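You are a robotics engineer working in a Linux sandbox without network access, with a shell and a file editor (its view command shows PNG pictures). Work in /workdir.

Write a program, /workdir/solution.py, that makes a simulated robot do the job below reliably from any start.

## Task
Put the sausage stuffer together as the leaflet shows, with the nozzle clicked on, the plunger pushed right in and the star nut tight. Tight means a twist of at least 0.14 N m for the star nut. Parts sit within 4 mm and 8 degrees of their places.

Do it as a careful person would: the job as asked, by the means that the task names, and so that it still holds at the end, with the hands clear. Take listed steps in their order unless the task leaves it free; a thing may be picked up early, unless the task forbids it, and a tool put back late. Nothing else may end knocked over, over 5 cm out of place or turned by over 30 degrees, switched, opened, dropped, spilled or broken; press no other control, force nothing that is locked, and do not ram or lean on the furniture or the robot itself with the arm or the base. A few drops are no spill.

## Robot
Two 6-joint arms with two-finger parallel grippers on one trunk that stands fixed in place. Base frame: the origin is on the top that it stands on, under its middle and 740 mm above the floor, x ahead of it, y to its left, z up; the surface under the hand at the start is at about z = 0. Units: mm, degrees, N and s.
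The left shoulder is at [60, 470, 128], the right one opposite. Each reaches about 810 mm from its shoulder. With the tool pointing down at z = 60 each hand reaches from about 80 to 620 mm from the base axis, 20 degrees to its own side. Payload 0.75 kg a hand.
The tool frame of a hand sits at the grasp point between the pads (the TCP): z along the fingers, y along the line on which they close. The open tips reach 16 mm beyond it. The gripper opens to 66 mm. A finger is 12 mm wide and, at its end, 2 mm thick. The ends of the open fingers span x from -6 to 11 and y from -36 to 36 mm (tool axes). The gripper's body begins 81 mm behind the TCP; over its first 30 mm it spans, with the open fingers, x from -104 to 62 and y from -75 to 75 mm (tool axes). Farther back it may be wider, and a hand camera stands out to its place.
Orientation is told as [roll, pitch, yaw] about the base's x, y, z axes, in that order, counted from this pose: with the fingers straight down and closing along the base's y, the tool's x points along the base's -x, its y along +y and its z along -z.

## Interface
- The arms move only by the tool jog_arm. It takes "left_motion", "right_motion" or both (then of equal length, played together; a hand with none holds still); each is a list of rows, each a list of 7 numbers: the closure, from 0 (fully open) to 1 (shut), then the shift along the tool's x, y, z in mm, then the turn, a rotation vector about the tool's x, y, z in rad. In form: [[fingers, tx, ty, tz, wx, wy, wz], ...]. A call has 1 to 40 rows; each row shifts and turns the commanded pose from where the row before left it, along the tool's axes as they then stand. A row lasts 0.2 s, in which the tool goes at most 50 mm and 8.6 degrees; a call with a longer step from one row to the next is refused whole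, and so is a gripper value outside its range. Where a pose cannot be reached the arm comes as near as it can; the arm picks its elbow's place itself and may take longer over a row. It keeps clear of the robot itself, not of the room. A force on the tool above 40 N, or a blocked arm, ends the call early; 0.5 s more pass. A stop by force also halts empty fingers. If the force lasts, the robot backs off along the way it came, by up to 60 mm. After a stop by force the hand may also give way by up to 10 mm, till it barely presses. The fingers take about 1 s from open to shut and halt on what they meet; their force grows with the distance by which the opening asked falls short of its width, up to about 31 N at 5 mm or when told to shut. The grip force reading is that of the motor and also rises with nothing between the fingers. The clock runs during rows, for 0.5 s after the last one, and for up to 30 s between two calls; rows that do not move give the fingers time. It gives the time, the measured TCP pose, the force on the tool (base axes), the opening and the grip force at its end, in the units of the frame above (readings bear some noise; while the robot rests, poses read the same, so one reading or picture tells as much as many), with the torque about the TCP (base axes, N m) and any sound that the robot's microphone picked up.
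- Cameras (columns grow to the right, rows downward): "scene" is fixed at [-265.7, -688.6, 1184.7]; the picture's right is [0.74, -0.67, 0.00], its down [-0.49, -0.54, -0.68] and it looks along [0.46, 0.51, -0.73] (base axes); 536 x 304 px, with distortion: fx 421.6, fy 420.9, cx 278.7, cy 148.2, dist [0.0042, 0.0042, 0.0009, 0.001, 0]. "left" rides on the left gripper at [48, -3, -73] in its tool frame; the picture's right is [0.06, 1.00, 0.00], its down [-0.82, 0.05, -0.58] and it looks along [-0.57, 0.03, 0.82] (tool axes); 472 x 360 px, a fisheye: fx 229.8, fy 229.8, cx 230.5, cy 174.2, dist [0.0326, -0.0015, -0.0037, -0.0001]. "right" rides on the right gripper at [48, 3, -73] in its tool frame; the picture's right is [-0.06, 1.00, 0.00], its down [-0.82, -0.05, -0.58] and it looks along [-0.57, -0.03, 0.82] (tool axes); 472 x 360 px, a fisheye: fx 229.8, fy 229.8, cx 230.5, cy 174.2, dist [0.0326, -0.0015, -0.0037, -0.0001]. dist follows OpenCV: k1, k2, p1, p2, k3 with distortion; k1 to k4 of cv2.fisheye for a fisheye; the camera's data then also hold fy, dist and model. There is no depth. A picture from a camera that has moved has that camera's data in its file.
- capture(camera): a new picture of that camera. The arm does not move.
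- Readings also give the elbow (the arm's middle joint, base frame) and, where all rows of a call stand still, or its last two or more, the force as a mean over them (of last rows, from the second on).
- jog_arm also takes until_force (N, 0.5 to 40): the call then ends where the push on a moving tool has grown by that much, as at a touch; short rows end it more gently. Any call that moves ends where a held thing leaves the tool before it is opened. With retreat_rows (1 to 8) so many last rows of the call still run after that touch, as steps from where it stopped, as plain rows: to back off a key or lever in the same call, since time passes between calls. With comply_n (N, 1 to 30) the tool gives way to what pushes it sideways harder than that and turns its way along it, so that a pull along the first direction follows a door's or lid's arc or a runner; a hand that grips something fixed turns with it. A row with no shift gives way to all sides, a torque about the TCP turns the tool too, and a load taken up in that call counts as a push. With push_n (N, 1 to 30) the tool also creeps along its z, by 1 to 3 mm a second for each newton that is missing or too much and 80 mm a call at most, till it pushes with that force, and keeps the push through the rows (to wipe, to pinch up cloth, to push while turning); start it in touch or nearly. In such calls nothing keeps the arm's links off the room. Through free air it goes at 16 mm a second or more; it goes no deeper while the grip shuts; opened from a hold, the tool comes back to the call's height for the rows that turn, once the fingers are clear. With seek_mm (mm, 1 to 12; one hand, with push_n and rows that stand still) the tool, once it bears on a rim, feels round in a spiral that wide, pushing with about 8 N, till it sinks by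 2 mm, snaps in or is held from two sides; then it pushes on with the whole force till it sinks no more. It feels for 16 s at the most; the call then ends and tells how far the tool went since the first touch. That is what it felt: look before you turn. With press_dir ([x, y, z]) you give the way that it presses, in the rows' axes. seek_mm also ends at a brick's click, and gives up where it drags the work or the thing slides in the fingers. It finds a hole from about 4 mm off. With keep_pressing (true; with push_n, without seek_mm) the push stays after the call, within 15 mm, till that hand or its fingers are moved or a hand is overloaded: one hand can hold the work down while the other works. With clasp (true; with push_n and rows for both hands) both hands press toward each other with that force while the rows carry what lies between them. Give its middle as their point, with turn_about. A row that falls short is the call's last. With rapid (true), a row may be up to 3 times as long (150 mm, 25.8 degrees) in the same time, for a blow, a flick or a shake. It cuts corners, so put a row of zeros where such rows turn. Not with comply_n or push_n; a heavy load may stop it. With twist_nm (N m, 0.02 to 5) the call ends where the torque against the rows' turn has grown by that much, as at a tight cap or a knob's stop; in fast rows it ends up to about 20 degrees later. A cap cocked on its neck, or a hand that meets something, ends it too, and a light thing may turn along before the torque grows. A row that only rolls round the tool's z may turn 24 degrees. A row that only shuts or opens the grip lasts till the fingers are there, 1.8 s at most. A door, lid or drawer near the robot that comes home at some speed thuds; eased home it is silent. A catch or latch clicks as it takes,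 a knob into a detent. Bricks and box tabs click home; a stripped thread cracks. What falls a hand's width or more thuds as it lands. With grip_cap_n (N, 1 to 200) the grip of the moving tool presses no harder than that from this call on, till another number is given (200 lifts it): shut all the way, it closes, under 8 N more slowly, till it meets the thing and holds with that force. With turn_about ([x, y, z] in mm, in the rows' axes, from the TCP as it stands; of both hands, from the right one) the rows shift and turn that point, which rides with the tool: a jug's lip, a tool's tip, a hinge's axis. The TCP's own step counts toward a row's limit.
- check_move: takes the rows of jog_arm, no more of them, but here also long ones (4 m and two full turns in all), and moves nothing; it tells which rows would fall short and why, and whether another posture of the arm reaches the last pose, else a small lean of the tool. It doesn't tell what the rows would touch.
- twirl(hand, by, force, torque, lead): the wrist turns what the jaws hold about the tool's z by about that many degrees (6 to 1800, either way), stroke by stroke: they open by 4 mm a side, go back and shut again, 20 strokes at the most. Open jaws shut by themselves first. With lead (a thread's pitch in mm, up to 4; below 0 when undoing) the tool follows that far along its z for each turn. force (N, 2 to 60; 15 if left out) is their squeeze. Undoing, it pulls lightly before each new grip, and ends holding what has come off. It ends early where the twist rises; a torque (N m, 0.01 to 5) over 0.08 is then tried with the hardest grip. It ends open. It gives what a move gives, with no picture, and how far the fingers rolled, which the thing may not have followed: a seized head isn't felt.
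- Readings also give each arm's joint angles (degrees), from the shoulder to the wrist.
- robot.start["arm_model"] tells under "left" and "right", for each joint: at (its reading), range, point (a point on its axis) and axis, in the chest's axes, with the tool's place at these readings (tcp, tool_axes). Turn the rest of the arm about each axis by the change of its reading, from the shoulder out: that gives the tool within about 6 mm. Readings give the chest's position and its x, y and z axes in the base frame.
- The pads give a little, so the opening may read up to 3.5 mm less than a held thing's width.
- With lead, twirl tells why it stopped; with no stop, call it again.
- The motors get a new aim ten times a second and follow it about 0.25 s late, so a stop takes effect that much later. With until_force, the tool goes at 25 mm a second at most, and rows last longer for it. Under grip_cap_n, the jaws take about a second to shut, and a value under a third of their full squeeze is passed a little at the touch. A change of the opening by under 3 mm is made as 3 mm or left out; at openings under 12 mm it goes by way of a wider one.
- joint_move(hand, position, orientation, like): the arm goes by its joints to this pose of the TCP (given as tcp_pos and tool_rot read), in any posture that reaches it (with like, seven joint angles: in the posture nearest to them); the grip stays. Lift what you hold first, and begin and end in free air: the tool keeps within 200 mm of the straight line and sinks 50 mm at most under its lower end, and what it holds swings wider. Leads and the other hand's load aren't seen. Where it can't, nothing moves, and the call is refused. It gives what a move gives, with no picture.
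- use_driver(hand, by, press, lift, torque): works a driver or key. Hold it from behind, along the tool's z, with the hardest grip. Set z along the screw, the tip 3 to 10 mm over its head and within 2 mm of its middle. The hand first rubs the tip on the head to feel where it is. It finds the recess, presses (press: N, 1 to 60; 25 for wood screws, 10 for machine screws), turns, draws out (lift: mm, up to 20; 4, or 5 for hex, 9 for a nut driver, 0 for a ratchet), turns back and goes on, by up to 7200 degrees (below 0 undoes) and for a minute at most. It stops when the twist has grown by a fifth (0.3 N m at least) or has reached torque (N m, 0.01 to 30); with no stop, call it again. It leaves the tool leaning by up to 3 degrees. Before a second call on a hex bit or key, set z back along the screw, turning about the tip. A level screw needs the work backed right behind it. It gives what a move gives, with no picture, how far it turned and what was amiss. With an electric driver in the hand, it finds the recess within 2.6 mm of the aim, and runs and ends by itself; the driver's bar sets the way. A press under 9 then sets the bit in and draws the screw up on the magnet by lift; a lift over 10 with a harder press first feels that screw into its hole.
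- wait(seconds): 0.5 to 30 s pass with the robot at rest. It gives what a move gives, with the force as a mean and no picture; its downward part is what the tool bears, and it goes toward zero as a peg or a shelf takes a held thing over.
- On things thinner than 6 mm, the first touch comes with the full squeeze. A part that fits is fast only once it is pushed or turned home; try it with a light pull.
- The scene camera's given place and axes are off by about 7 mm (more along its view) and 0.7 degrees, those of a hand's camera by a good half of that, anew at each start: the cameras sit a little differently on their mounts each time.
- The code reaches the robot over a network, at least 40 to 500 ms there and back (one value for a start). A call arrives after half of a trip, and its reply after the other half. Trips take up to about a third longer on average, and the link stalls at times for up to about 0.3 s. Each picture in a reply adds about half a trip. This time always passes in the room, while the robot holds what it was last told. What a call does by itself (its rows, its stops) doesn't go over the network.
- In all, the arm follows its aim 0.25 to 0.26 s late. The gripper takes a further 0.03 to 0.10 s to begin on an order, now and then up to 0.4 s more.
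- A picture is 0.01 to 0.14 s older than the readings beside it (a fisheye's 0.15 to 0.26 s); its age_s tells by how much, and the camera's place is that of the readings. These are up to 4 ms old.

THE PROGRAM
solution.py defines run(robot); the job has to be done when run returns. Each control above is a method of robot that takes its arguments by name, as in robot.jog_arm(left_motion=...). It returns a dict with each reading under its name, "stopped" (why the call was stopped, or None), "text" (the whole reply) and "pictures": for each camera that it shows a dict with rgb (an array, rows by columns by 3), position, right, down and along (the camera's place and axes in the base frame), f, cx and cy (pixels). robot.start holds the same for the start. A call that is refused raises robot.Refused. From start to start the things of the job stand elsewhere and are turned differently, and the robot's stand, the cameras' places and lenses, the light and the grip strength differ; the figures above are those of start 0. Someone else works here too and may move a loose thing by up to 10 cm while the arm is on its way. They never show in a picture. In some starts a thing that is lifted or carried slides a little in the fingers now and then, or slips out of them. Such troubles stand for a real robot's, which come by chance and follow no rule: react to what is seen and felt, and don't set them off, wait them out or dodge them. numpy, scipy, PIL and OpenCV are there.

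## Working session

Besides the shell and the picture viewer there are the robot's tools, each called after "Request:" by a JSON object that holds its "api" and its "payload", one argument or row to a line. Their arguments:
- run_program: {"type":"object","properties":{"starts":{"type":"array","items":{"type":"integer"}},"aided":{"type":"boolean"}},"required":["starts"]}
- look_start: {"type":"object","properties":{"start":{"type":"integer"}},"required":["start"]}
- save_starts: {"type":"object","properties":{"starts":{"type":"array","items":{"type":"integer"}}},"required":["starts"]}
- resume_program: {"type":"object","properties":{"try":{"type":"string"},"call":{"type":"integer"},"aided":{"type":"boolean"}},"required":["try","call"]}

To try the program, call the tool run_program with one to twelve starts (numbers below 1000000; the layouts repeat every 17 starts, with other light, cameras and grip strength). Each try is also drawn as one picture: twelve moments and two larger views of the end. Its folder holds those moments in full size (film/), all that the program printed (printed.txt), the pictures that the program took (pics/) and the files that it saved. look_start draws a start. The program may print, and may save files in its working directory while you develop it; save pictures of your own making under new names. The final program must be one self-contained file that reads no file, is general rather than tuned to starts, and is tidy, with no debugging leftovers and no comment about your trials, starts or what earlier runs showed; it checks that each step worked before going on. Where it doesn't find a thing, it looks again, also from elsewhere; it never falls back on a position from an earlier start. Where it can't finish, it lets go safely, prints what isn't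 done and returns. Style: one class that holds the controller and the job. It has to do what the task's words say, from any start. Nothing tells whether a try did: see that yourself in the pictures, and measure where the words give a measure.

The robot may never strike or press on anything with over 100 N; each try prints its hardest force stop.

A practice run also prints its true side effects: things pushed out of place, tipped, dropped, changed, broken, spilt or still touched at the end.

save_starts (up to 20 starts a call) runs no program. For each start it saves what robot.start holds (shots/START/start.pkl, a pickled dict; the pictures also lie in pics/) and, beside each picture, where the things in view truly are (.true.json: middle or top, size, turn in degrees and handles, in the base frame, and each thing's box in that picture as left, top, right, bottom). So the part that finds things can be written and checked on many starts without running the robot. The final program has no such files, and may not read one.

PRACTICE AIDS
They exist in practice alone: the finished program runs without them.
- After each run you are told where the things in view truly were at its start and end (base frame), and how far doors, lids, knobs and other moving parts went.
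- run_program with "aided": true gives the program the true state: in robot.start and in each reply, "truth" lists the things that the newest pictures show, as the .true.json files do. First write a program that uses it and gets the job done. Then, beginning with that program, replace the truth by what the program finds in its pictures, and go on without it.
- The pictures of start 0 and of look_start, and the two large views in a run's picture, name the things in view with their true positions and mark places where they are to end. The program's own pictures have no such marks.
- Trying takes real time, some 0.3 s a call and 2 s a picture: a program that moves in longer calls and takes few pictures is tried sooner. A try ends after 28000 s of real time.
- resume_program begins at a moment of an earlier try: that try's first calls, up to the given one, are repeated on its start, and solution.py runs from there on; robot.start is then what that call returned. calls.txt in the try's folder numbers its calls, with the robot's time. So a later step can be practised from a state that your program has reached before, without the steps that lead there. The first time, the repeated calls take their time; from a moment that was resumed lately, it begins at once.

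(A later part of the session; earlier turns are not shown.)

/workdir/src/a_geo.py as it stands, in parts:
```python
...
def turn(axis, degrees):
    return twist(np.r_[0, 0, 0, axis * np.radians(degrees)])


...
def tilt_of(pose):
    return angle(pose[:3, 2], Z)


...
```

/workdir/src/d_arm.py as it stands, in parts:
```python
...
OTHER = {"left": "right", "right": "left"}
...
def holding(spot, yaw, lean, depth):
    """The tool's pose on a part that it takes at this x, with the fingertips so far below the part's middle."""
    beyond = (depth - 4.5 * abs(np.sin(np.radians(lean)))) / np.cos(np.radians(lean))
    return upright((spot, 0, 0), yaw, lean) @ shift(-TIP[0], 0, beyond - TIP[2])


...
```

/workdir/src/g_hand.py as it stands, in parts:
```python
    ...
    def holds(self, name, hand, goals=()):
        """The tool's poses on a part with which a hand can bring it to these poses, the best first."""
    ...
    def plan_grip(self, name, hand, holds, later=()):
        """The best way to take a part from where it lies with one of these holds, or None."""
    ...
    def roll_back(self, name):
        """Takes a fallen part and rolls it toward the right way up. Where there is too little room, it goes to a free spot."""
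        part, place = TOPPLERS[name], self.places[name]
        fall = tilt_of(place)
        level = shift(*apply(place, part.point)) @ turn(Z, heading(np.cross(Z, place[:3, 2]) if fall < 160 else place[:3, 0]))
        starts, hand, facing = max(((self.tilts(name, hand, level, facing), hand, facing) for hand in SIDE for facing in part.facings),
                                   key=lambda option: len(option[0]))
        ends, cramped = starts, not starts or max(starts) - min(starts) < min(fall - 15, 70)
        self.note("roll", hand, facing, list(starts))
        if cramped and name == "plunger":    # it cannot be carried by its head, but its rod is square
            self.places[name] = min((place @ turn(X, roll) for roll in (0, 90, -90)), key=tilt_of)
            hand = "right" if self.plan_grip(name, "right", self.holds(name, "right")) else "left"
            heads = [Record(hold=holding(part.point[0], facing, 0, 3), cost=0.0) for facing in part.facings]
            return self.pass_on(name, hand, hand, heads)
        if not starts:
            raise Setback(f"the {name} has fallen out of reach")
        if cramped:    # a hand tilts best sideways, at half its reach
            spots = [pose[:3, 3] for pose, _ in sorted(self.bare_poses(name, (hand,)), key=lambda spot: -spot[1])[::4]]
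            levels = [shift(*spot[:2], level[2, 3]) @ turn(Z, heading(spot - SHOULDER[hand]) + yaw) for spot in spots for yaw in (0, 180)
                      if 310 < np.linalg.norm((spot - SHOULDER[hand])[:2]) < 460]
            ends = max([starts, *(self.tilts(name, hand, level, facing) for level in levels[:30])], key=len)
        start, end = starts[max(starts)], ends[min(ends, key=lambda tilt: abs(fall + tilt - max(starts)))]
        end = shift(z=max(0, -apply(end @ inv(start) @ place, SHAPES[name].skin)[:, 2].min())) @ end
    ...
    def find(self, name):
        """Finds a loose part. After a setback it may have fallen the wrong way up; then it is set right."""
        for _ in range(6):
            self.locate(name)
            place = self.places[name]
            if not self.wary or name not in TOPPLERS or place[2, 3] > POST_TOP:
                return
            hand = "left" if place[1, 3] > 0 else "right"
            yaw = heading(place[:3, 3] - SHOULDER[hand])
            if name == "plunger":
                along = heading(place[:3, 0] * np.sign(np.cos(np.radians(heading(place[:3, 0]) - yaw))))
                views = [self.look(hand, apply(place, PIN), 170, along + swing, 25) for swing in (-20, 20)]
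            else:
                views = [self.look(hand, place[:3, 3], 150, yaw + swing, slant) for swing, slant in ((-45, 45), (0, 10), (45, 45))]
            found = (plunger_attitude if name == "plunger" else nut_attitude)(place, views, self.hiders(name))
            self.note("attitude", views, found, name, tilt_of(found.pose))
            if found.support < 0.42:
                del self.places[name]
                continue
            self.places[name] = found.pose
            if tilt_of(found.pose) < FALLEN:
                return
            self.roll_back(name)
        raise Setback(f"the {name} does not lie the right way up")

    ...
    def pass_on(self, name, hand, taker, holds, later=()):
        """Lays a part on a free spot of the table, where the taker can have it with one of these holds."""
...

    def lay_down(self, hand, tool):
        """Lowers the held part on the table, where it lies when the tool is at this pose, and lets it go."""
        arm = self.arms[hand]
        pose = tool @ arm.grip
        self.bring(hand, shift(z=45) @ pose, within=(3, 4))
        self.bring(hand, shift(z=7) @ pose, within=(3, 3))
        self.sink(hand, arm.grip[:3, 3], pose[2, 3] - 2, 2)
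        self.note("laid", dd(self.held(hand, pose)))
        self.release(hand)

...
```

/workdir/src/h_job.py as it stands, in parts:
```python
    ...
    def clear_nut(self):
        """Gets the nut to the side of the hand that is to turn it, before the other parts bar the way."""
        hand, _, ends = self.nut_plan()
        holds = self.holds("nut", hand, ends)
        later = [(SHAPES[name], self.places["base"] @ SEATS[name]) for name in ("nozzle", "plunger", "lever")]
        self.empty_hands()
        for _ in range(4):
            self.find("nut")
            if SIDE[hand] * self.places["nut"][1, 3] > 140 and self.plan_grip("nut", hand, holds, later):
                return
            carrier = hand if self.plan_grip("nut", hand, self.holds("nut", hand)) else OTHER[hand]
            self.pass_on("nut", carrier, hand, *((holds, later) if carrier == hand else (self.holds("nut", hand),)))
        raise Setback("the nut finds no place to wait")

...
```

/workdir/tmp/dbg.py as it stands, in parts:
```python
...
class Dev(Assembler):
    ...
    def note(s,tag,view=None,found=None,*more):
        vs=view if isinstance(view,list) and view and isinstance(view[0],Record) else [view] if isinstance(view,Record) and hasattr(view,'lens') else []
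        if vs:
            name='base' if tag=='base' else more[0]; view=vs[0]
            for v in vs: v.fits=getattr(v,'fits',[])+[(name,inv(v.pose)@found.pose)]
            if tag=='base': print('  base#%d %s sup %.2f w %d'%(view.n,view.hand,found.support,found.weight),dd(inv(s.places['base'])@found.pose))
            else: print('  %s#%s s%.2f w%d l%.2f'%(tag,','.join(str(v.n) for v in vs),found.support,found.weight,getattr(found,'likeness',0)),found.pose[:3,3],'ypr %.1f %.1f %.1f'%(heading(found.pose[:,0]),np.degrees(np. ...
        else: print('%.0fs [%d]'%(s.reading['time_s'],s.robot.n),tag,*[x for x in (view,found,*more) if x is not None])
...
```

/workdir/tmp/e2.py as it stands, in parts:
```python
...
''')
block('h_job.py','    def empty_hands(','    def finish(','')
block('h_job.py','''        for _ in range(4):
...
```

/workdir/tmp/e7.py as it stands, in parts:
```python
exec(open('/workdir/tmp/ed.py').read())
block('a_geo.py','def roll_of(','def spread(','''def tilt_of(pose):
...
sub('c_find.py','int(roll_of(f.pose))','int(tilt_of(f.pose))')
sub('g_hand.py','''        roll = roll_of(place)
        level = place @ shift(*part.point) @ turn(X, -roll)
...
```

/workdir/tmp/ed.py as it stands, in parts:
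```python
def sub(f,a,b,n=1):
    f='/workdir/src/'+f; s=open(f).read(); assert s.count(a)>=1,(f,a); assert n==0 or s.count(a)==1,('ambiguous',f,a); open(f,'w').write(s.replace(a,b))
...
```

```bash
cd /workdir && cat src/c_find.py; cat tmp/xc.py; cat mk.sh at.sh st.sh
```

```text
# ---------------------------------------------------------------- searching the table

CELL = 3.0
TABLE = np.stack(np.meshgrid(np.arange(30, 721, CELL), np.arange(-600, 661, CELL)), axis=-1)

# For each thing, slices of its shape: the tone, the slice's height in the shape, and how much the
# same tone just outside the slice speaks against it.
LOOKS = {
    "base": (("board", 15, 1.0), ("red", 45, 0.0)),
    "leaflet": (("paper", 3, 1.0), ("paper", 60, 0.0)),
    "barrel": (("steel", 0, 1.0),),
    "nozzle": (("white", 0, 1.0),),
    "plunger": (("cream", 0, 1.0),),
    "lever": (("red", 0, 1.0), ("board", 3.5, 0.5)),
    "nut": (("black", 4, 1.5),),
}
# How far off a pose found by tones alone may be.
ROUGH = {
    "base": spread((6, 6, 12), (3, 3, 2)),
    "barrel": spread((16, 5, 5), (0.1, 1.5, 4)),
    "nozzle": spread(5, (0.1, 3, 4)),
    "plunger": spread((16, 4, 5), (3, 2, 3)),
    "lever": spread((20, 4, 5), (8, 2, 3)),
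    "nut": spread(4, (1, 1, 20)),
}


def ramp(values, low, high):
    return np.clip((values - low) / (high - low), 0, 1)


def tones(view):
    """How well each pixel suits each material, judged against the bare table around it."""
    if view.tones is None:
        colour = view.colour
        bare = (abs(colour[..., 1:] - (0.14, -0.22)) < 0.11).all(2) & (view.blocked == 0) & (colour[..., 0] > 4.2)
        usual = np.median(colour[bare], axis=0) if bare.sum() > 500 else np.float32([4.95, 0.14, -0.22])
        bare = (bare & (abs(colour - usual) < (0.4, 0.07, 0.07)).all(2)).astype(np.float32)[..., None]
        sums = cv2.GaussianBlur(np.dstack([bare * (colour - usual), bare]), (0, 0), 22)
        light, red, blue = (colour - usual - sums[..., :3] / (sums[..., 3:] + 0.03)).transpose(2, 0, 1)
        view.tones = {
            "red": ramp(red + blue, 0.35, 0.6),
            "board": ramp(red + 0.3 * blue, 0.08, 0.18) * ramp(-light, 0.1, 0.3),
            "white": ramp(light, 0.05, 0.25) * ramp(blue - red, 0.1, 0.22),
            "paper": ramp(light, -0.7, -0.4) * ramp(blue - red, 0.1, 0.22) * ramp(red, -0.3, -0.22),
            "steel": ramp(blue - red - 0.3 * np.minimum(light, 0), 0.04, 0.14) * ramp(light, -2.2, -1.5) * ramp(-light, -0.4, -0.2),
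            "cream": ramp(light - 1.5 * blue - red, 0.08, 0.25) * ramp(-red, -0.09, -0.04) * ramp(-blue, -0.12, -0.06),
            "black": ramp(-light, 0.7, 1.1) * ramp(-red, -0.3, -0.15),
            "wood": ramp(red + 0.3 * blue, 0.12, 0.2) * ramp(-red - blue, -0.45, -0.3),
            "table": ramp(-abs(red), -0.14, -0.08) * ramp(-abs(blue), -0.14, -0.08) * ramp(light, -0.7, -0.45),
        }
    return view.tones


def top_view(views, tone, height, hiders):
    """A tone as it lies in a level plane over the table; near views count the most."""
    points, total, weights = np.dstack([TABLE, np.full(TABLE.shape[:2], height)]), 0.0, 0.0
    for view in views:
        local = apply(inv(view.pose), points)
        pixels = project(view, local)
        weight = (sample(view.blocked, pixels, 1) == 0) * (300 / np.maximum(np.linalg.norm(local, axis=2), 250)) ** 4
        for body, pose in hiders:
            eye, corners = apply(inv(pose), view.pose[:3, 3]), np.concatenate(body.corners)
            behind = weight > 0.01
            behind[behind] = hidden(box(*zip(corners.min(0), corners.max(0))), eye, apply(inv(pose), points[behind]), 4.0)
            weight[behind] *= ~hidden(body, eye, apply(inv(pose), points[behind]), 4.0)
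        total, weights = total + weight * sample(tones(view)[tone].astype(np.float32), pixels), weights + weight
    return np.float32(total / (weights + 0.05))


def section(name, level):
    """A level slice of a thing on a square grid: the grid's points and their distances from the thing."""
    size = int(np.linalg.norm(np.concatenate(SHAPES[name].corners)[:, :2], axis=1).max() / CELL) + 6
    steps = np.arange(-size, size + 1) * CELL
    points = np.stack(np.meshgrid(steps, steps, level), axis=-1)[:, :, 0]
    return points, gap(SHAPES[name], points.reshape(-1, 3)).reshape(points.shape[:2])


def candidates(views, name, height, hiders, count):
    """The likeliest level poses of a thing at this height, by its tones, each with its score."""
    yaws = np.array({"nut": (0, 30), "leaflet": range(-108, -71, 3)}.get(name, range(0, 360, 6)))
    scores = 0.0
    for tone, level, against in LOOKS[name]:
        distance, plan = section(name, level)[1], top_view(views, tone, height + level, hiders)
        inside, halo = distance < -0.5, (distance > 5) & (distance < 14) & (cv2.dilate(np.uint8(distance < 0), np.ones((11, 11))) > 0)
        kernel, middle = np.float32(inside / inside.sum() - against * halo / halo.sum()), (len(distance) // 2,) * 2
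        scores = scores + np.array([cv2.filter2D(plan, -1, cv2.warpAffine(kernel, cv2.getRotationMatrix2D(middle, -yaw, 1), kernel.shape),
                                                 borderType=cv2.BORDER_CONSTANT) for yaw in yaws.tolist()]) / len(LOOKS[name])
    found = []
    while len(found) < count and scores.max() > 0.25:
        k, row, column = np.unravel_index(scores.argmax(), scores.shape)
        found.append((shift(*TABLE[row, column], height) @ turn(Z, yaws[k]), scores.max()))
        scores[abs((yaws - yaws[k] + 180) % 360 - 180) < 60, max(row - 12, 0):row + 13, max(column - 12, 0):column + 13] = 0
    return found


def recognise(name, pose, view, hiders, doubt):
    """Matches a thing to one view, whose pose is taken as right; `likeness` tells how well its tones suit."""
    view = Record(**{**vars(view), "slack": np.zeros((6, 6)), "edge_maps": edge_maps(view), "tones": tones(view)})
    if len(seen_edges(view, SHAPES[name], pose, hiders).points) < 10:
        return Record(pose=pose, support=0.0, weight=0.0, likeness=0.0)
    found, shares = match(SHAPES[name], pose, [view], hiders, doubt), []
    for tone, level, _ in LOOKS[name]:
        points, distance = section(name, level)
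        pixels = project(view, apply(inv(view.pose) @ found.pose, points[distance < -0.5]))[None]
        free = sample(view.blocked, pixels, 1) == 0
        shares += [sample(view.tones[tone].astype(np.float32), pixels)[free].mean()] if free.sum() > 5 else []
    found.likeness = np.mean(shares) if shares else 0.0
    return found


def search(name, heights, views, hiders):
    """The pose in which the views show a thing best, or None."""
    best, most = None, 0.0
    for height in heights:
        for pose, score in candidates(views, name, height, hiders, 4):
            view = max(views, key=lambda view: seen_edges(view, SHAPES[name], pose, hiders).weights.sum())
            found = recognise(name, pose, view, hiders, ROUGH[name])
            merit = found.weight * found.support * found.likeness * (found.support > 0.5)
            if name == "nut":    # it may lie on its side, where its tone tells more than its edges
                merit = found.support + score - 1.07
            if merit > most and found.likeness > 0.3 and found.weight > 10:
                best, most = found, merit
    return best


def plunger_attitude(pose, views, hiders):
    """The plunger's fit in close views, rolled so that its pin is where it shows; the support is the pin's."""
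    fits = [match(SHAPES["plunger"], pose @ turn(X, roll), views, hiders, spread(4, (8, 1.5, 2))) for roll in (0, 22, -22)]
    pose = max(fits, key=lambda found: found.weight * found.support).pose
    pins = [(fit(PIN_SHAPE, pose @ turn(X, roll), views, hiders, spread(1.2, (4, 0.1, 0.1)), (3, 2, 1.5, 1.5)).support, roll)
            for roll in (0, 90, -90)]
    print("   pins", np.round(pins, 2).tolist())  # self.note(
    return Record(pose=pose @ turn(X, max(pins)[1]), support=max(pins)[0], weight=0)


def nut_attitude(pose, views, hiders):
    """The nut's fit in close views: upright, upside down, on its side, or leaning on its hub."""
    body, fits, outward = SHAPES["nut"], [], heading(pose[:3, 3] - SHOULDER[views[0].hand])
    for tilt, yaws in ((0, (-15, 15)), (180, (-10, 10)), (90, range(0, 360, 30)), (48, range(0, 360, 30))):
        height, carry = -apply(turn(X, tilt), body.skin)[:, 2].min(), adjoint(turn(X, -tilt))
        doubt = carry @ spread((4, 4, 1.5), (5 if tilt == 48 else 1, 1, 12)) @ carry.T + spread(0, (0, 0, 12))
        for yaw in yaws:
            found = match(body, shift(*pose[:2, 3], height) @ turn(Z, outward + yaw) @ turn(X, tilt), views, hiders, doubt)
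            fits.append((found.support * np.sqrt(found.weight) * np.exp(-((found.pose[2, 3] - height) / 10) ** 2), found))
    print("   attitudes", [(int(tilt_of(f.pose)), int(heading(f.pose[:, 0])), round(float(f.support), 2), round(float(m), 1)) for m, f in sorted(fits, key=lambda x: -x[0])[:5]])  # self.note(
    return max(fits, key=lambda entry: entry[0])[1]


def plan_at(plan, points):
    """Reads a top view at these points of the table."""
    return sample(plan, (np.atleast_2d(points)[None, :, :2] - TABLE[0, 0]) / CELL)[0]
def script(a):
    """drop nut and plunger several times, and recover"""
    def truth(name):
        r=a.robot.capture(camera='scene')
        print('Setback TRUTH',name,[(t['centre'],t['yaw'],t['tilt']) for t in r['truth'] if t['name'].endswith(name)])
    if 'leaflet' not in a.places:
        a.find_base(); a.survey(); a.mark('survey')
    for k,name in enumerate(('plunger','nut','plunger','nut','plunger','nut')):
        first=[True]
        def step():
            if first: hand='left' if a.places[name][1,3]>0 else 'right'
            a.empty_hands(); a.find(name)
            for hand in sorted(SIDE,key=lambda h:-SIDE[h]*a.places[name][1,3]):
                holds=a.holds(name,hand); plan=a.plan_grip(name,hand,holds)
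                if plan: break
            else: raise Setback('no grip')
            if not first: truth(name); return
            a.pick(name,hand,plan,holds)
            first.pop(); print('Setback INJECT drop',name)
            a.glide(hand,shift(z=-12-4*k)@a.tool(hand),speed=15)
            a.fingers(hand,66); a.fingers(hand,0); truth(name)
            raise Setback('dropped')
        ok=a.attempt(step,name); print('Setback RESULT',name,ok); a.mark('d%d'%k)
        if not ok: break
    a.attempt(a.finish,'finish')
cd /workdir; cat src/a_geo.py src/b_shape.py src/c_things.py src/c_vision.py src/c_find.py src/[d-h]_*.py "$@" > solution.py; python3 -m py_compile solution.py
for r in runs/$1*; do echo "== $r"; grep -a "Setback\|attitude#\|\] roll\|Error\|TEXT\|relay" $r/dbg.txt | grep -av "INJECT\|dropped\|TEXT None ..stops\|RESULT.*True" | sed 's/np.float..//g; s/  */ /g; s/Setback //; s/ypr//; s/ l[01]\.[0-9]*//; s/,[0-9,]* s/ s/; s/\[\(-*[0-9]*\), [-0-9, ]*, \(-*[0-9]*\)\]/\1..\2/; s/\] \[.*//' | sed "s/\[[-0-9. ]*\] *[-0-9.]* [-0-9.]* [-0-9.]* //" | cut -c1-90 | head -${2:-44}; done
# summary of the runs with this number
for r in /workdir/runs/$1_start*; do echo "== $(basename $r) $(grep -a MARK $r/dbg.txt | tail -1)"; grep -a "Setback\|Not done\|put together\|TEXT\|Error" $r/dbg.txt | grep -av "heard: snap\|TEXT None \[.stops so far" | sed 's/  */ /g' | cut -c1-${2:-130}; done
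```

```bash
cd /workdir && ls runs | tail -12; sh at.sh 043_start46 70; ls runs/043_start46 | head -30
```

```text
041_start43
041_start44
041_start46
041_start47
042_start43
042_start44
042_start46
042_start47
043_start43
043_start44
043_start46
043_start47
== runs/043_start46
TRUTH plunger [([228.0, 51.0, 33.0], -72.0, 0)]
 attitude#26 s0.82 w0 plunger 1.87
TRUTH plunger [([228.0, 51.0, 33.0], -72.0, 0)]
TRUTH nut [([471.0, 357.0, 11.0], 24.0, 0)]
 attitude#34 s0.79 w137 nut 0.16
TRUTH nut [([471.0, 357.0, 11.0], 24.0, 0)]
TRUTH plunger [([220.0, 52.0, 35.0], -75.0, 90)]
 attitude#43 s0.80 w0 plunger 93.04
375s [216] roll left 0 -15..15
387s [222] relay 1.76 9 [275. 440. 23.5 0. -0. 120. 
while plunger: the plunger has moved
 attitude#51 s0.75 w0 plunger 87.42
436s [248] roll left 0 -15..10
448s [254] relay 1.71 9 [275. 440. 23.5 0. -0. 120. 
 attitude#61 s0.67 w0 plunger 99.12
542s [308] roll left 180 -15..25
552s [314] relay 3.97 9 [155. 305. 23.5 -0. 0. 75. 
 attitude#71 s0.76 w0 plunger 89.67
636s [357] roll left 0 -5..20
646s [363] relay 3.51 9 [275. 440. 23.5 -0. -0. 120. 
 [382] TEXT stopped in row 6 (left hand): the held thing left the tool; the commanded pose
while plunger: stopped in row 6 (left hand): the held thing left the tool; the commanded p
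 attitude#81 s0.79 w0 plunger 63.71
723s [401] roll left 0 []
736s [407] relay 7.6 9 [275. 455. 23.5 0. 0. 90. 
 [433] TEXT stopped in row 11 (left hand): the held thing left the tool; the commanded pos
while plunger: stopped in row 11 (left hand): the held thing left the tool; the commanded 
 attitude#91 s0.65 w0 plunger 89.49
814s [451] roll left 0 -45..-20
827s [457] relay 7.72 9 [290. 440. 23.5 0. -0. -90. 
 attitude#101 s0.60 w0 plunger 94.25
914s [504] roll left 0 0..45
924s [510] relay 3.0 9 [320. 350. 23.5 0. -0. -90. 
 [524] TEXT stopped in row 7 (left hand): the held thing left the tool; the commanded pose
while plunger: stopped in row 7 (left hand): the held thing left the tool; the commanded p
 attitude#109 s0.73 w0 plunger 93.97
985s [540] roll left 0 5..40
996s [546] relay 6.7 0 [320. 410. 23.5 -0. -0. 135. 
 attitude#119 s0.74 w0 plunger 95.88
1065s [586] roll left 0 [0]
1074s [592] relay 3.99 9 [305. 440. 23.5 -0. -0. 90. 
 attitude#129 s0.76 w0 plunger 95.53
1152s [634] roll left 180 -35..10
1163s [640] relay 5.21 9 [155. 305. 23.5 0. 0. 75. 
 attitude#139 s0.76 w0 plunger 90.17
1243s [680] roll left 0 -20..0
1253s [686] relay 3.58 9 [260. 440. 23.5 -0. -0. 120. 
 attitude#149 s0.78 w0 plunger 81.4
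1335s [732] roll left 0 -35..10
1345s [738] relay 3.67 9 [ 260. 470. 23.5 0. -0. -120. 
 [759] TEXT None ['heard: thud']
while plunger: the plunger has slipped out
 attitude#159 s0.70 w0 plunger 90.75
1427s [775] roll left 0 0..40
1440s [781] relay 3.95 9 [260. 455. 23.5 -0. -0. 120. 
 attitude#169 s0.71 w0 plunger 96.03
1528s [823] roll left 0 -35..10
1538s [829] relay 5.42 9 [ 260. 470. 23.5 -0. 0. -120. 
 attitude#179 s0.66 w0 plunger 89.14
1636s [880] roll left 0 -10..40
1651s [886] relay 3.15 9 [275. 440. 23.5 -0. -0. 120. 
 attitude#189 s0.73 w0 plunger 92.51
1744s [933] roll left 0 -25..20
1754s [939] relay 4.39 9 [ 245. 470. 23.5 -0. -0. -135. 
 attitude#199 s0.72 w0 plunger 88.2
1840s [979] roll left 0 -10..40
1850s [985] relay 4.67 9 [275. 440. 23.5 -0. -0. 120. 
 attitude#209 s0.68 w0 plunger 89.29
1944s [1032] roll left 0 -25..15
1955s [1038] relay 3.27 9 [ 260. 470. 23.5 -0. 0. -120. 
calls.txt
dbg.txt
film
film.png
log.pkl
pics
printed.txt
solution.py
state_d0.pkl
state_d1.pkl
state_d2.pkl
state_survey.pkl
```

```bash
cd /workdir && cat tmp/ed.py && cp -r src tmp/src_old7 && python3 - <<'EOF'
exec(open('tmp/ed.py').read())
sub('g_hand.py','''            hand = "right" if self.plan_grip(name, "right", self.holds(name, "right")) else "left"
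            heads = [Record(hold=holding(part.point[0], facing, 0, 3), cost=0.0) for facing in part.facings]
            return self.pass_on(name, hand, hand, heads)
''','''            heads = [Record(hold=holding(part.point[0], facing, 0, 3), cost=0.0) for facing in part.facings]
            return self.move_aside(name, "right", heads)
''')
sub('g_hand.py','''    def lay_down(self, hand, tool):''','''    def move_aside(self, name, hand, holds, later=()):
        """Moves a part to a free spot on this hand's side; from beyond its reach, the other hand brings it halfway."""
        if self.plan_grip(name, hand, self.holds(name, hand)):
            self.pass_on(name, hand, hand, holds, later)
        else:
            self.pass_on(name, OTHER[hand], hand, self.holds(name, hand))

    def lay_down(self, hand, tool):''')
sub('h_job.py','''            carrier = hand if self.plan_grip("nut", hand, self.holds("nut", hand)) else OTHER[hand]
            self.pass_on("nut", carrier, hand, *((holds, later) if carrier == hand else (self.holds("nut", hand),)))
''','''            self.move_aside("nut", hand, holds, later)
''')
sub('g_hand.py','min(fall - 15, 70)','min(fall - 15, 60)')
sub('c_find.py','''    return Record(pose=pose @ turn(X, max(pins)[1]), support=max(pins)[0], weight=0)''','''    return Record(pose=pose @ turn(X, max(pins)[1]), support=max(pins)[0])''')
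sub('g_hand.py','''            self.note("attitude", views, found, name, tilt_of(found.pose))''','''            self.note("attitude", views, Record(**{"weight": 0, **vars(found)}), name, tilt_of(found.pose))''')
EOF
cat tmp/dbg.py; cat tmp/x3.py; cat tmp/xb.py; sh mk.sh tmp/dbg.py tmp/xc.py
```

```text
def sub(f,a,b,n=1):
    f='/workdir/src/'+f; s=open(f).read(); assert s.count(a)>=1,(f,a); assert n==0 or s.count(a)==1,('ambiguous',f,a); open(f,'w').write(s.replace(a,b))
def block(f,a,b,new):
    f='/workdir/src/'+f; s=open(f).read(); i=s.index(a); j=s.index(b,i+1) if b else len(s); open(f,'w').write(s[:i]+new+s[j:])


import pickle, time as _time, base64, zlib, traceback
np.set_printoptions(suppress=True,linewidth=200,precision=1)
def dd(T): return untwist(T)*[1,1,1,57.3,57.3,57.3]
import builtins
_out=open('dbg.txt','w')
def print(*a,**k): builtins.print(*[round(float(x),2) if isinstance(x,(float,np.floating)) else x for x in a],**k,file=_out); _out.flush()
class Proxy:
    def __init__(s,r): s._r=r; s.n=0; s.start=r.start; s.Refused=r.Refused; s.calls=[]
    def __getattr__(s,k):
        f=getattr(s._r,k)
        def g(**a):
            r=f(**a); s.n+=1
            s.calls.append((s.n,k,a,{q:x for q,x in r.items() if q not in('pictures','truth')}))
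            extra=[l for l in r['text'].split('\n') if not l.startswith(('time_s','left_','right_','chest','left joints','right joints'))]
            if (extra and k!='capture') or r['stopped']: print('   [%d] TEXT'%s.n,r['stopped'],extra)
            return r
        return g
class Dev(Assembler):
    log=[]
    def __init__(s,robot):
        super().__init__(Proxy(robot))
        if 'STATE' in globals():
            st=pickle.loads(zlib.decompress(base64.b64decode(STATE))); s.robot.n=st.pop('n'); vars(s).update(st)
            s.reading=s.robot._r.start
            if 'left_tcp_pos' not in s.reading: s.reading=st['reading']
    def mark(s,tag):
        st={k:v for k,v in vars(s).items() if k not in('robot',)}; st['n']=s.robot.n
        st['reading']={k:x for k,x in s.reading.items() if k not in('pictures','truth')}
        pickle.dump(st,open('state_%s.pkl'%tag,'wb')); print('MARK',tag,'call',s.robot.n,'t=%.0f'%s.reading['time_s'])
    def note(s,tag,view=None,found=None,*more):
        vs=view if isinstance(view,list) and view and isinstance(view[0],Record) else [view] if isinstance(view,Record) and hasattr(view,'lens') else []
        if vs:
            name='base' if tag=='base' else more[0]; view=vs[0]
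            for v in vs: v.fits=getattr(v,'fits',[])+[(name,inv(v.pose)@found.pose)]
            if tag=='base': print('  base#%d %s sup %.2f w %d'%(view.n,view.hand,found.support,found.weight),dd(inv(s.places['base'])@found.pose))
            else: print('  %s#%s s%.2f w%d l%.2f'%(tag,','.join(str(v.n) for v in vs),found.support,found.weight,getattr(found,'likeness',0)),found.pose[:3,3],'ypr %.1f %.1f %.1f'%(heading(found.pose[:,0]),np.degrees(np.arcsin(found.pose[2,0])),np.degrees(np.arcsin(found.pose[2,1]))),*more)
        else: print('%.0fs [%d]'%(s.reading['time_s'],s.robot.n),tag,*[x for x in (view,found,*more) if x is not None])
    def snap(s,hand):
        v=super().snap(hand); v.n=len(s.log); v.reading={k:x for k,x in s.reading.items() if k!='pictures'}; v.places=dict(s.places)
        v.arms=pickle.loads(pickle.dumps(s.arms)); s.log.append(v)
        for o in s.log[:-(17 if "leaflet" not in s.places else 7)]:
            if o.light is not None: o.colour=o.light=o.edge_maps=o.tones=None
        return v
    def dump(s):
        for v in s.log: v.colour=v.light=v.edge_maps=v.tones=None
        pickle.dump(dict(views=s.log,places=s.places,arms=s.arms,calls=s.robot.calls),open('log.pkl','wb'))
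def run(robot):
    a=Dev(robot); t=_time.process_time()
    try: script(a)
    except Exception: print(traceback.format_exc()); builtins.print(traceback.format_exc()[-300:])
    finally: a.dump(); print('cpu',_time.process_time()-t,'rss MB',__import__('resource').getrusage(0).ru_maxrss/1024)
def script(a): a.run()
def script(a):
    """drop each part once: at lift (45 mm), and put back once"""
    done=set(); orig=a.pick
    def pick(name,hand,plan,holds):
        orig(name,hand,plan,holds)
        if name not in done:
            done.add(name); print('Setback INJECT drop',name)
            a.glide(hand,shift(z=-12)@a.tool(hand),speed=15)
            a.fingers(hand,66); a.fingers(hand,0)
            r=a.robot.capture(camera='scene')
            print('Setback TRUTH',[(t['centre'],t['yaw'],t['tilt']) for t in r['truth'] if t['name'].endswith(name)])
            raise Setback('dropped')
        elif name+'2' not in done:
            done.add(name+'2'); print('Setback INJECT put back',name); a.empty_hands(); raise Setback('put back')
    type(a).pick=lambda s,*k: pick(*k)
    a.run()
```

Request:
{"api": "run_program", "payload": {
  "starts": [46,43,45,48],
  "aided": true
}}

```text
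start 46: the program ran to its end; ended at 1176 s after 635 calls; force stops 0; side effects: none; picture: runs/044_start46/film.png
truly, at the start (base frame, mm): stuffer barrel middle [249.0, 262.0, 42.0], turned 19.0 degrees; plunger middle [230.0, 51.0, 33.0], turned -72.0 degrees; stuffer lever middle [469.0, -169.0, 6.0], turned -135.0 degrees; sausage nozzle middle [404.0, 423.0, 30.0], turned -115.0 degrees; star nut middle [472.0, 357.0, 11.0], turned 23.0 degrees; nozzle rest middle [403.0, 418.0, 13.0], turned -95.0 degrees; barrel rest middle [245.0, 263.0, 15.0], turned -71.0 degrees; leaflet middle [644.0, 251.0, 133.0], turned -81.0 degrees; plunger rest middle [228.0, 58.0, 14.0], turned -72.0 degrees
truly, at the end (base frame, mm): stuffer barrel middle [249.0, 262.0, 42.0], turned 19.0 degrees; plunger middle [168.0, -3.0, 18.0], turned 154.0 degrees; stuffer lever middle [469.0, -169.0, 6.0], turned -135.0 degrees; sausage nozzle middle [404.0, 423.0, 30.0], turned -115.0 degrees; star nut middle [380.0, 343.0, 11.0], turned -117.0 degrees; nozzle rest middle [403.0, 418.0, 13.0], turned -95.0 degrees; barrel rest middle [245.0, 263.0, 15.0], turned -71.0 degrees; leaflet middle [644.0, 251.0, 133.0], turned -81.0 degrees; lever rest middle [426.0, -114.0, 8.0], turned -152.0 degrees

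start 43: the program ran to its end; ended at 1070 s after 669 calls; force stops 0; side effects: none; picture: runs/044_start43/film.png
truly, at the start (base frame, mm): stuffer barrel middle [285.0, 239.0, 42.0], turned 5.0 degrees; plunger middle [244.0, -76.0, 33.0], turned -96.0 degrees; stuffer lever middle [491.0, -247.0, 18.0], turned 20.0 degrees; sausage nozzle middle [459.0, 365.0, 30.0], turned -113.0 degrees; star nut middle [473.0, 284.0, 11.0], turned -106.0 degrees; plunger rest middle [244.0, -68.0, 14.0], turned -96.0 degrees; barrel rest middle [281.0, 241.0, 15.0], turned -85.0 degrees; nozzle rest middle [459.0, 360.0, 13.0], turned -93.0 degrees; lever rest middle [467.0, -280.0, 8.0], turned -169.0 degrees; leaflet middle [682.0, 111.0, 133.0], turned -86.0 degrees
truly, at the end (base frame, mm): stuffer barrel middle [285.0, 239.0, 42.0], turned 5.0 degrees; plunger middle [132.0, -105.0, 18.0], turned -99.0 degrees; stuffer lever middle [491.0, -247.0, 18.0], turned 20.0 degrees; sausage nozzle middle [459.0, 365.0, 30.0], turned -113.0 degrees; star nut middle [381.0, 395.0, 11.0], turned -150.0 degrees; nozzle rest middle [459.0, 360.0, 13.0], turned -93.0 degrees; barrel rest middle [281.0, 241.0, 15.0], turned -85.0 degrees; lever rest middle [467.0, -280.0, 8.0], turned -169.0 degrees

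start 45: the program ran to its end; ended at 726 s after 439 calls; force stops 0; side effects: none; picture: runs/044_start45/film.png
truly, at the start (base frame, mm): stuffer barrel middle [257.0, 228.0, 42.0], turned -30.0 degrees; plunger middle [191.0, -33.0, 33.0], turned -88.0 degrees; stuffer lever middle [496.0, -252.0, 9.0], turned 28.0 degrees; sausage nozzle middle [468.0, 366.0, 30.0], turned -85.0 degrees; star nut middle [496.0, 244.0, 11.0], turned -123.0 degrees; nozzle rest middle [470.0, 361.0, 13.0], turned -65.0 degrees; barrel rest middle [255.0, 231.0, 15.0], turned -120.0 degrees; plunger rest middle [191.0, -25.0, 14.0], turned -88.0 degrees; leaflet middle [655.0, 57.0, 133.0], turned -90.0 degrees; lever rest middle [587.0, -239.0, 8.0], turned 147.0 degrees
truly, at the end (base frame, mm): stuffer barrel middle [257.0, 228.0, 42.0], turned -30.0 degrees; plunger middle [189.0, -38.0, 33.0], turned -88.0 degrees; stuffer lever middle [496.0, -252.0, 9.0], turned 28.0 degrees; sausage nozzle middle [468.0, 366.0, 30.0], turned -85.0 degrees; star nut middle [382.0, 369.0, 11.0], turned 3.0 degrees; nozzle rest middle [470.0, 361.0, 13.0], turned -65.0 degrees; barrel rest middle [255.0, 231.0, 15.0], turned -120.0 degrees; lever rest middle [587.0, -239.0, 8.0], turned 147.0 degrees

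start 48: the program ran to its end; ended at 660 s after 334 calls; force stops 0; side effects: none; picture: runs/044_start48/film.png
truly, at the start (base frame, mm): stuffer barrel middle [262.0, 217.0, 42.0], turned 8.0 degrees; plunger middle [290.0, -119.0, 33.0], turned -95.0 degrees; stuffer lever middle [554.0, -242.0, 8.0], turned -91.0 degrees; sausage nozzle middle [446.0, 347.0, 30.0], turned -89.0 degrees; star nut middle [552.0, 217.0, 11.0], turned -127.0 degrees; barrel rest middle [259.0, 218.0, 15.0], turned -82.0 degrees; nozzle rest middle [448.0, 342.0, 13.0], turned -69.0 degrees; plunger rest middle [291.0, -112.0, 14.0], turned -95.0 degrees; lever rest middle [506.0, -268.0, 8.0], turned -179.0 degrees; leaflet middle [702.0, 117.0, 133.0], turned -92.0 degrees
truly, at the end (base frame, mm): stuffer barrel middle [262.0, 217.0, 42.0], turned 8.0 degrees; plunger middle [76.0, -139.0, 19.0], turned -78.0 degrees; stuffer lever middle [554.0, -242.0, 8.0], turned -91.0 degrees; sausage nozzle middle [446.0, 347.0, 30.0], turned -89.0 degrees; star nut middle [552.0, 217.0, 11.0], turned -127.0 degrees; nozzle rest middle [448.0, 342.0, 13.0], turned -69.0 degrees; barrel rest middle [259.0, 218.0, 15.0], turned -82.0 degrees; lever rest middle [506.0, -268.0, 8.0], turned -179.0 degrees; plunger rest middle [292.0, -112.0, 14.0], turned -95.0 degrees
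```

```bash
cd /workdir && sh at.sh 044 40
```

```text
== runs/044_start43
TRUTH plunger [([139.0, -85.0, 19.0], -90.0, 27)]
 attitude#27 s0.40 w0 plunger 99.37
 attitude#32 s0.74 w0 plunger 26.86
TRUTH plunger [([139.0, -85.0, 19.0], -90.0, 27)]
 [150] TEXT stopped in row 6 (left hand): the held thing left the tool; the commanded pose
while nut: stopped in row 6 (left hand): the held thing left the tool; the commanded pose 
 attitude#39 s0.28 w58 nut 88.89
 attitude#46 s0.84 w140 nut 0.92
TRUTH nut [([473.0, 258.0, 11.0], -107.0, 180)]
 attitude#55 s0.71 w164 nut 178.83
412s [243] roll left 90 -25..10
423s [246] rolling 10 -40..20 [368.7 375.8 24. ]
 attitude#63 s0.76 w166 nut 179.04
491s [291] roll left 90 -40..20
491s [291] rolling 20 -40..20 [359.2 363. 24.4]
 attitude#70 s0.66 w146 nut 89.76
553s [330] roll left 90 -40..20
553s [330] rolling 20 -40..20 [355.7 366.5 23.4]
 attitude#77 s0.69 w137 nut 41.45
616s [373] roll left -90 -40..15
616s [373] rolling 15 -40..15 [346.3 349.1 29.4]
 attitude#84 s0.89 w127 nut 1.37
TRUTH nut [([335.0, 344.0, 11.0], 85.0, 0)]
while plunger: the plunger has moved
 attitude#90 s0.69 w0 plunger 26.94
TRUTH plunger [([131.0, -100.0, 18.0], -97.0, 10)]
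 attitude#97 s0.82 w0 plunger 10.51
TRUTH plunger [([131.0, -100.0, 18.0], -97.0, 10)]
TRUTH nut [([367.0, 322.0, 16.0], 63.0, 90)]
 attitude#106 s0.63 w147 nut 89.89
852s [532] roll left -90 -20..30
862s [536] rolling 30 -35..40 [394.1 390.9 28.8]
 attitude#114 s0.82 w133 nut 0.88
TRUTH nut [([386.0, 390.0, 11.0], -149.0, 0)]
TRUTH plunger [([132.0, -105.0, 18.0], -99.0, 10)]
 attitude#123 s0.75 w0 plunger 9.85
TRUTH plunger [([132.0, -105.0, 18.0], -99.0, 10)]
TRUTH nut [([381.0, 395.0, 11.0], -150.0, 0)]
 attitude#131 s0.80 w124 nut 2.09
TRUTH nut [([381.0, 395.0, 11.0], -150.0, 0)]
== runs/044_start45
TRUTH plunger [([191.0, -36.0, 33.0], -88.0, 0)]
 attitude#26 s0.79 w0 plunger 0.26
TRUTH plunger [([191.0, -36.0, 33.0], -88.0, 0)]
TRUTH nut [([432.0, 255.0, 11.0], -78.0, 180)]
 attitude#35 s0.72 w191 nut 179.05
286s [165] roll left 90 -30..5
297s [168] rolling 5 -40..25 [369.2 360.6 23.5]
 attitude#43 s0.70 w180 nut 179.27
366s [212] roll left 90 -40..20
366s [212] rolling 20 -40..20 [362.9 348.7 24.4]
 attitude#50 s0.79 w136 nut 0.56
TRUTH nut [([374.0, 370.0, 11.0], 1.0, 0)]
TRUTH plunger [([190.0, -37.0, 33.0], -88.0, 0)]
 attitude#59 s0.81 w0 plunger 0.65
TRUTH plunger [([190.0, -37.0, 33.0], -88.0, 0)]
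TRUTH nut [([375.0, 370.0, 11.0], 0.0, 0)]
 attitude#67 s0.79 w143 nut 0.66
TRUTH nut [([375.0, 370.0, 11.0], 0.0, 0)]
TRUTH plunger [([189.0, -38.0, 33.0], -88.0, 0)]
 attitude#76 s0.81 w0 plunger 0.47
TRUTH plunger [([189.0, -38.0, 33.0], -88.0, 0)]
TRUTH nut [([382.0, 369.0, 11.0], 3.0, 0)]
 attitude#84 s0.75 w132 nut 0.49
TRUTH nut [([382.0, 369.0, 11.0], 3.0, 0)]
== runs/044_start46
TRUTH plunger [([230.0, 52.0, 33.0], -72.0, 0)]
 attitude#26 s0.79 w0 plunger 0.13
TRUTH plunger [([230.0, 52.0, 33.0], -72.0, 0)]
TRUTH nut [([474.0, 360.0, 14.0], 76.0, 42)]
 attitude#34 s0.71 w140 nut 42.3
280s [158] roll left 90 -5..10
291s [161] rolling 10 -35..10 [383.5 359.3 24.7]
 attitude#42 s0.76 w128 nut 0.79
TRUTH nut [([380.0, 347.0, 11.0], -92.0, 0)]
TRUTH plunger [([228.0, 51.0, 33.0], -73.0, 0)]
 attitude#51 s0.78 w0 plunger 2.51
TRUTH plunger [([228.0, 51.0, 33.0], -73.0, 0)]
TRUTH nut [([381.0, 344.0, 11.0], -92.0, 0)]
 attitude#59 s0.80 w132 nut 0.26
TRUTH nut [([381.0, 344.0, 11.0], -92.0, 0)]
TRUTH plunger [([222.0, 49.0, 36.0], -73.0, 59)]
 attitude#68 s0.33 w0 plunger 92.29
 attitude#75 s0.74 w0 plunger 57.0
647s [355] roll left 0 -15..10
664s [362] relay 2.01 9 [290. 60. 23.5 -0. 0. -90. 
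 attitude#85 s0.79 w0 plunger 91.1
750s [418] roll left 0 [-15]
766s [425] relay 2.44 9 [170. -15. 23.5 -0. 0. 150. 
 attitude#95 s0.65 w0 plunger 83.35
873s [482] roll right 0 -30..30
873s [482] rolling 30 -30..30 [238.5 -71.3 35. ]
 attitude#107 s0.71 w0 plunger 48.98
1000s [540] roll left 180 -5..45
1000s [540] rolling 45 -5..45 [250.1 -51.1 37.9]
 attitude#113 s0.73 w0 plunger 3.93
TRUTH plunger [([168.0, -3.0, 18.0], 154.0, 5)]
TRUTH nut [([380.0, 343.0, 11.0], -117.0, 0)]
 attitude#121 s0.80 w136 nut 0.08
TRUTH nut [([380.0, 343.0, 11.0], -117.0, 0)]
== runs/044_start48
TRUTH plunger [([76.0, -139.0, 19.0], -78.0, 46)]
 attitude#27 s0.23 w0 plunger 9.81
 attitude#39 s0.63 w0 plunger 46.34
296s [156] roll right 180 [40, 45]
while plunger: the plunger lies out of reach
while plunger: the plunger was not found
 attitude#56 s0.60 w0 plunger 47.18
440s [225] roll left 0 [45]
while plunger: the plunger lies out of reach
 attitude#59 s0.61 w0 plunger 47.25
466s [240] roll left 0 [45]
while plunger: the plunger lies out of reach
while plunger: the plunger was not found
while plunger: the plunger was not found
RESULT plunger False
```

```bash
cd /workdir && python3 tmp/tidy.py && wc solution.py && grep -n "note\|mark(" solution.py | head; cp solution.py tmp/solution_045.py
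```

```text
unused name __init__
lines 1680 longest 144
 1680 11271 91418 solution.py
```

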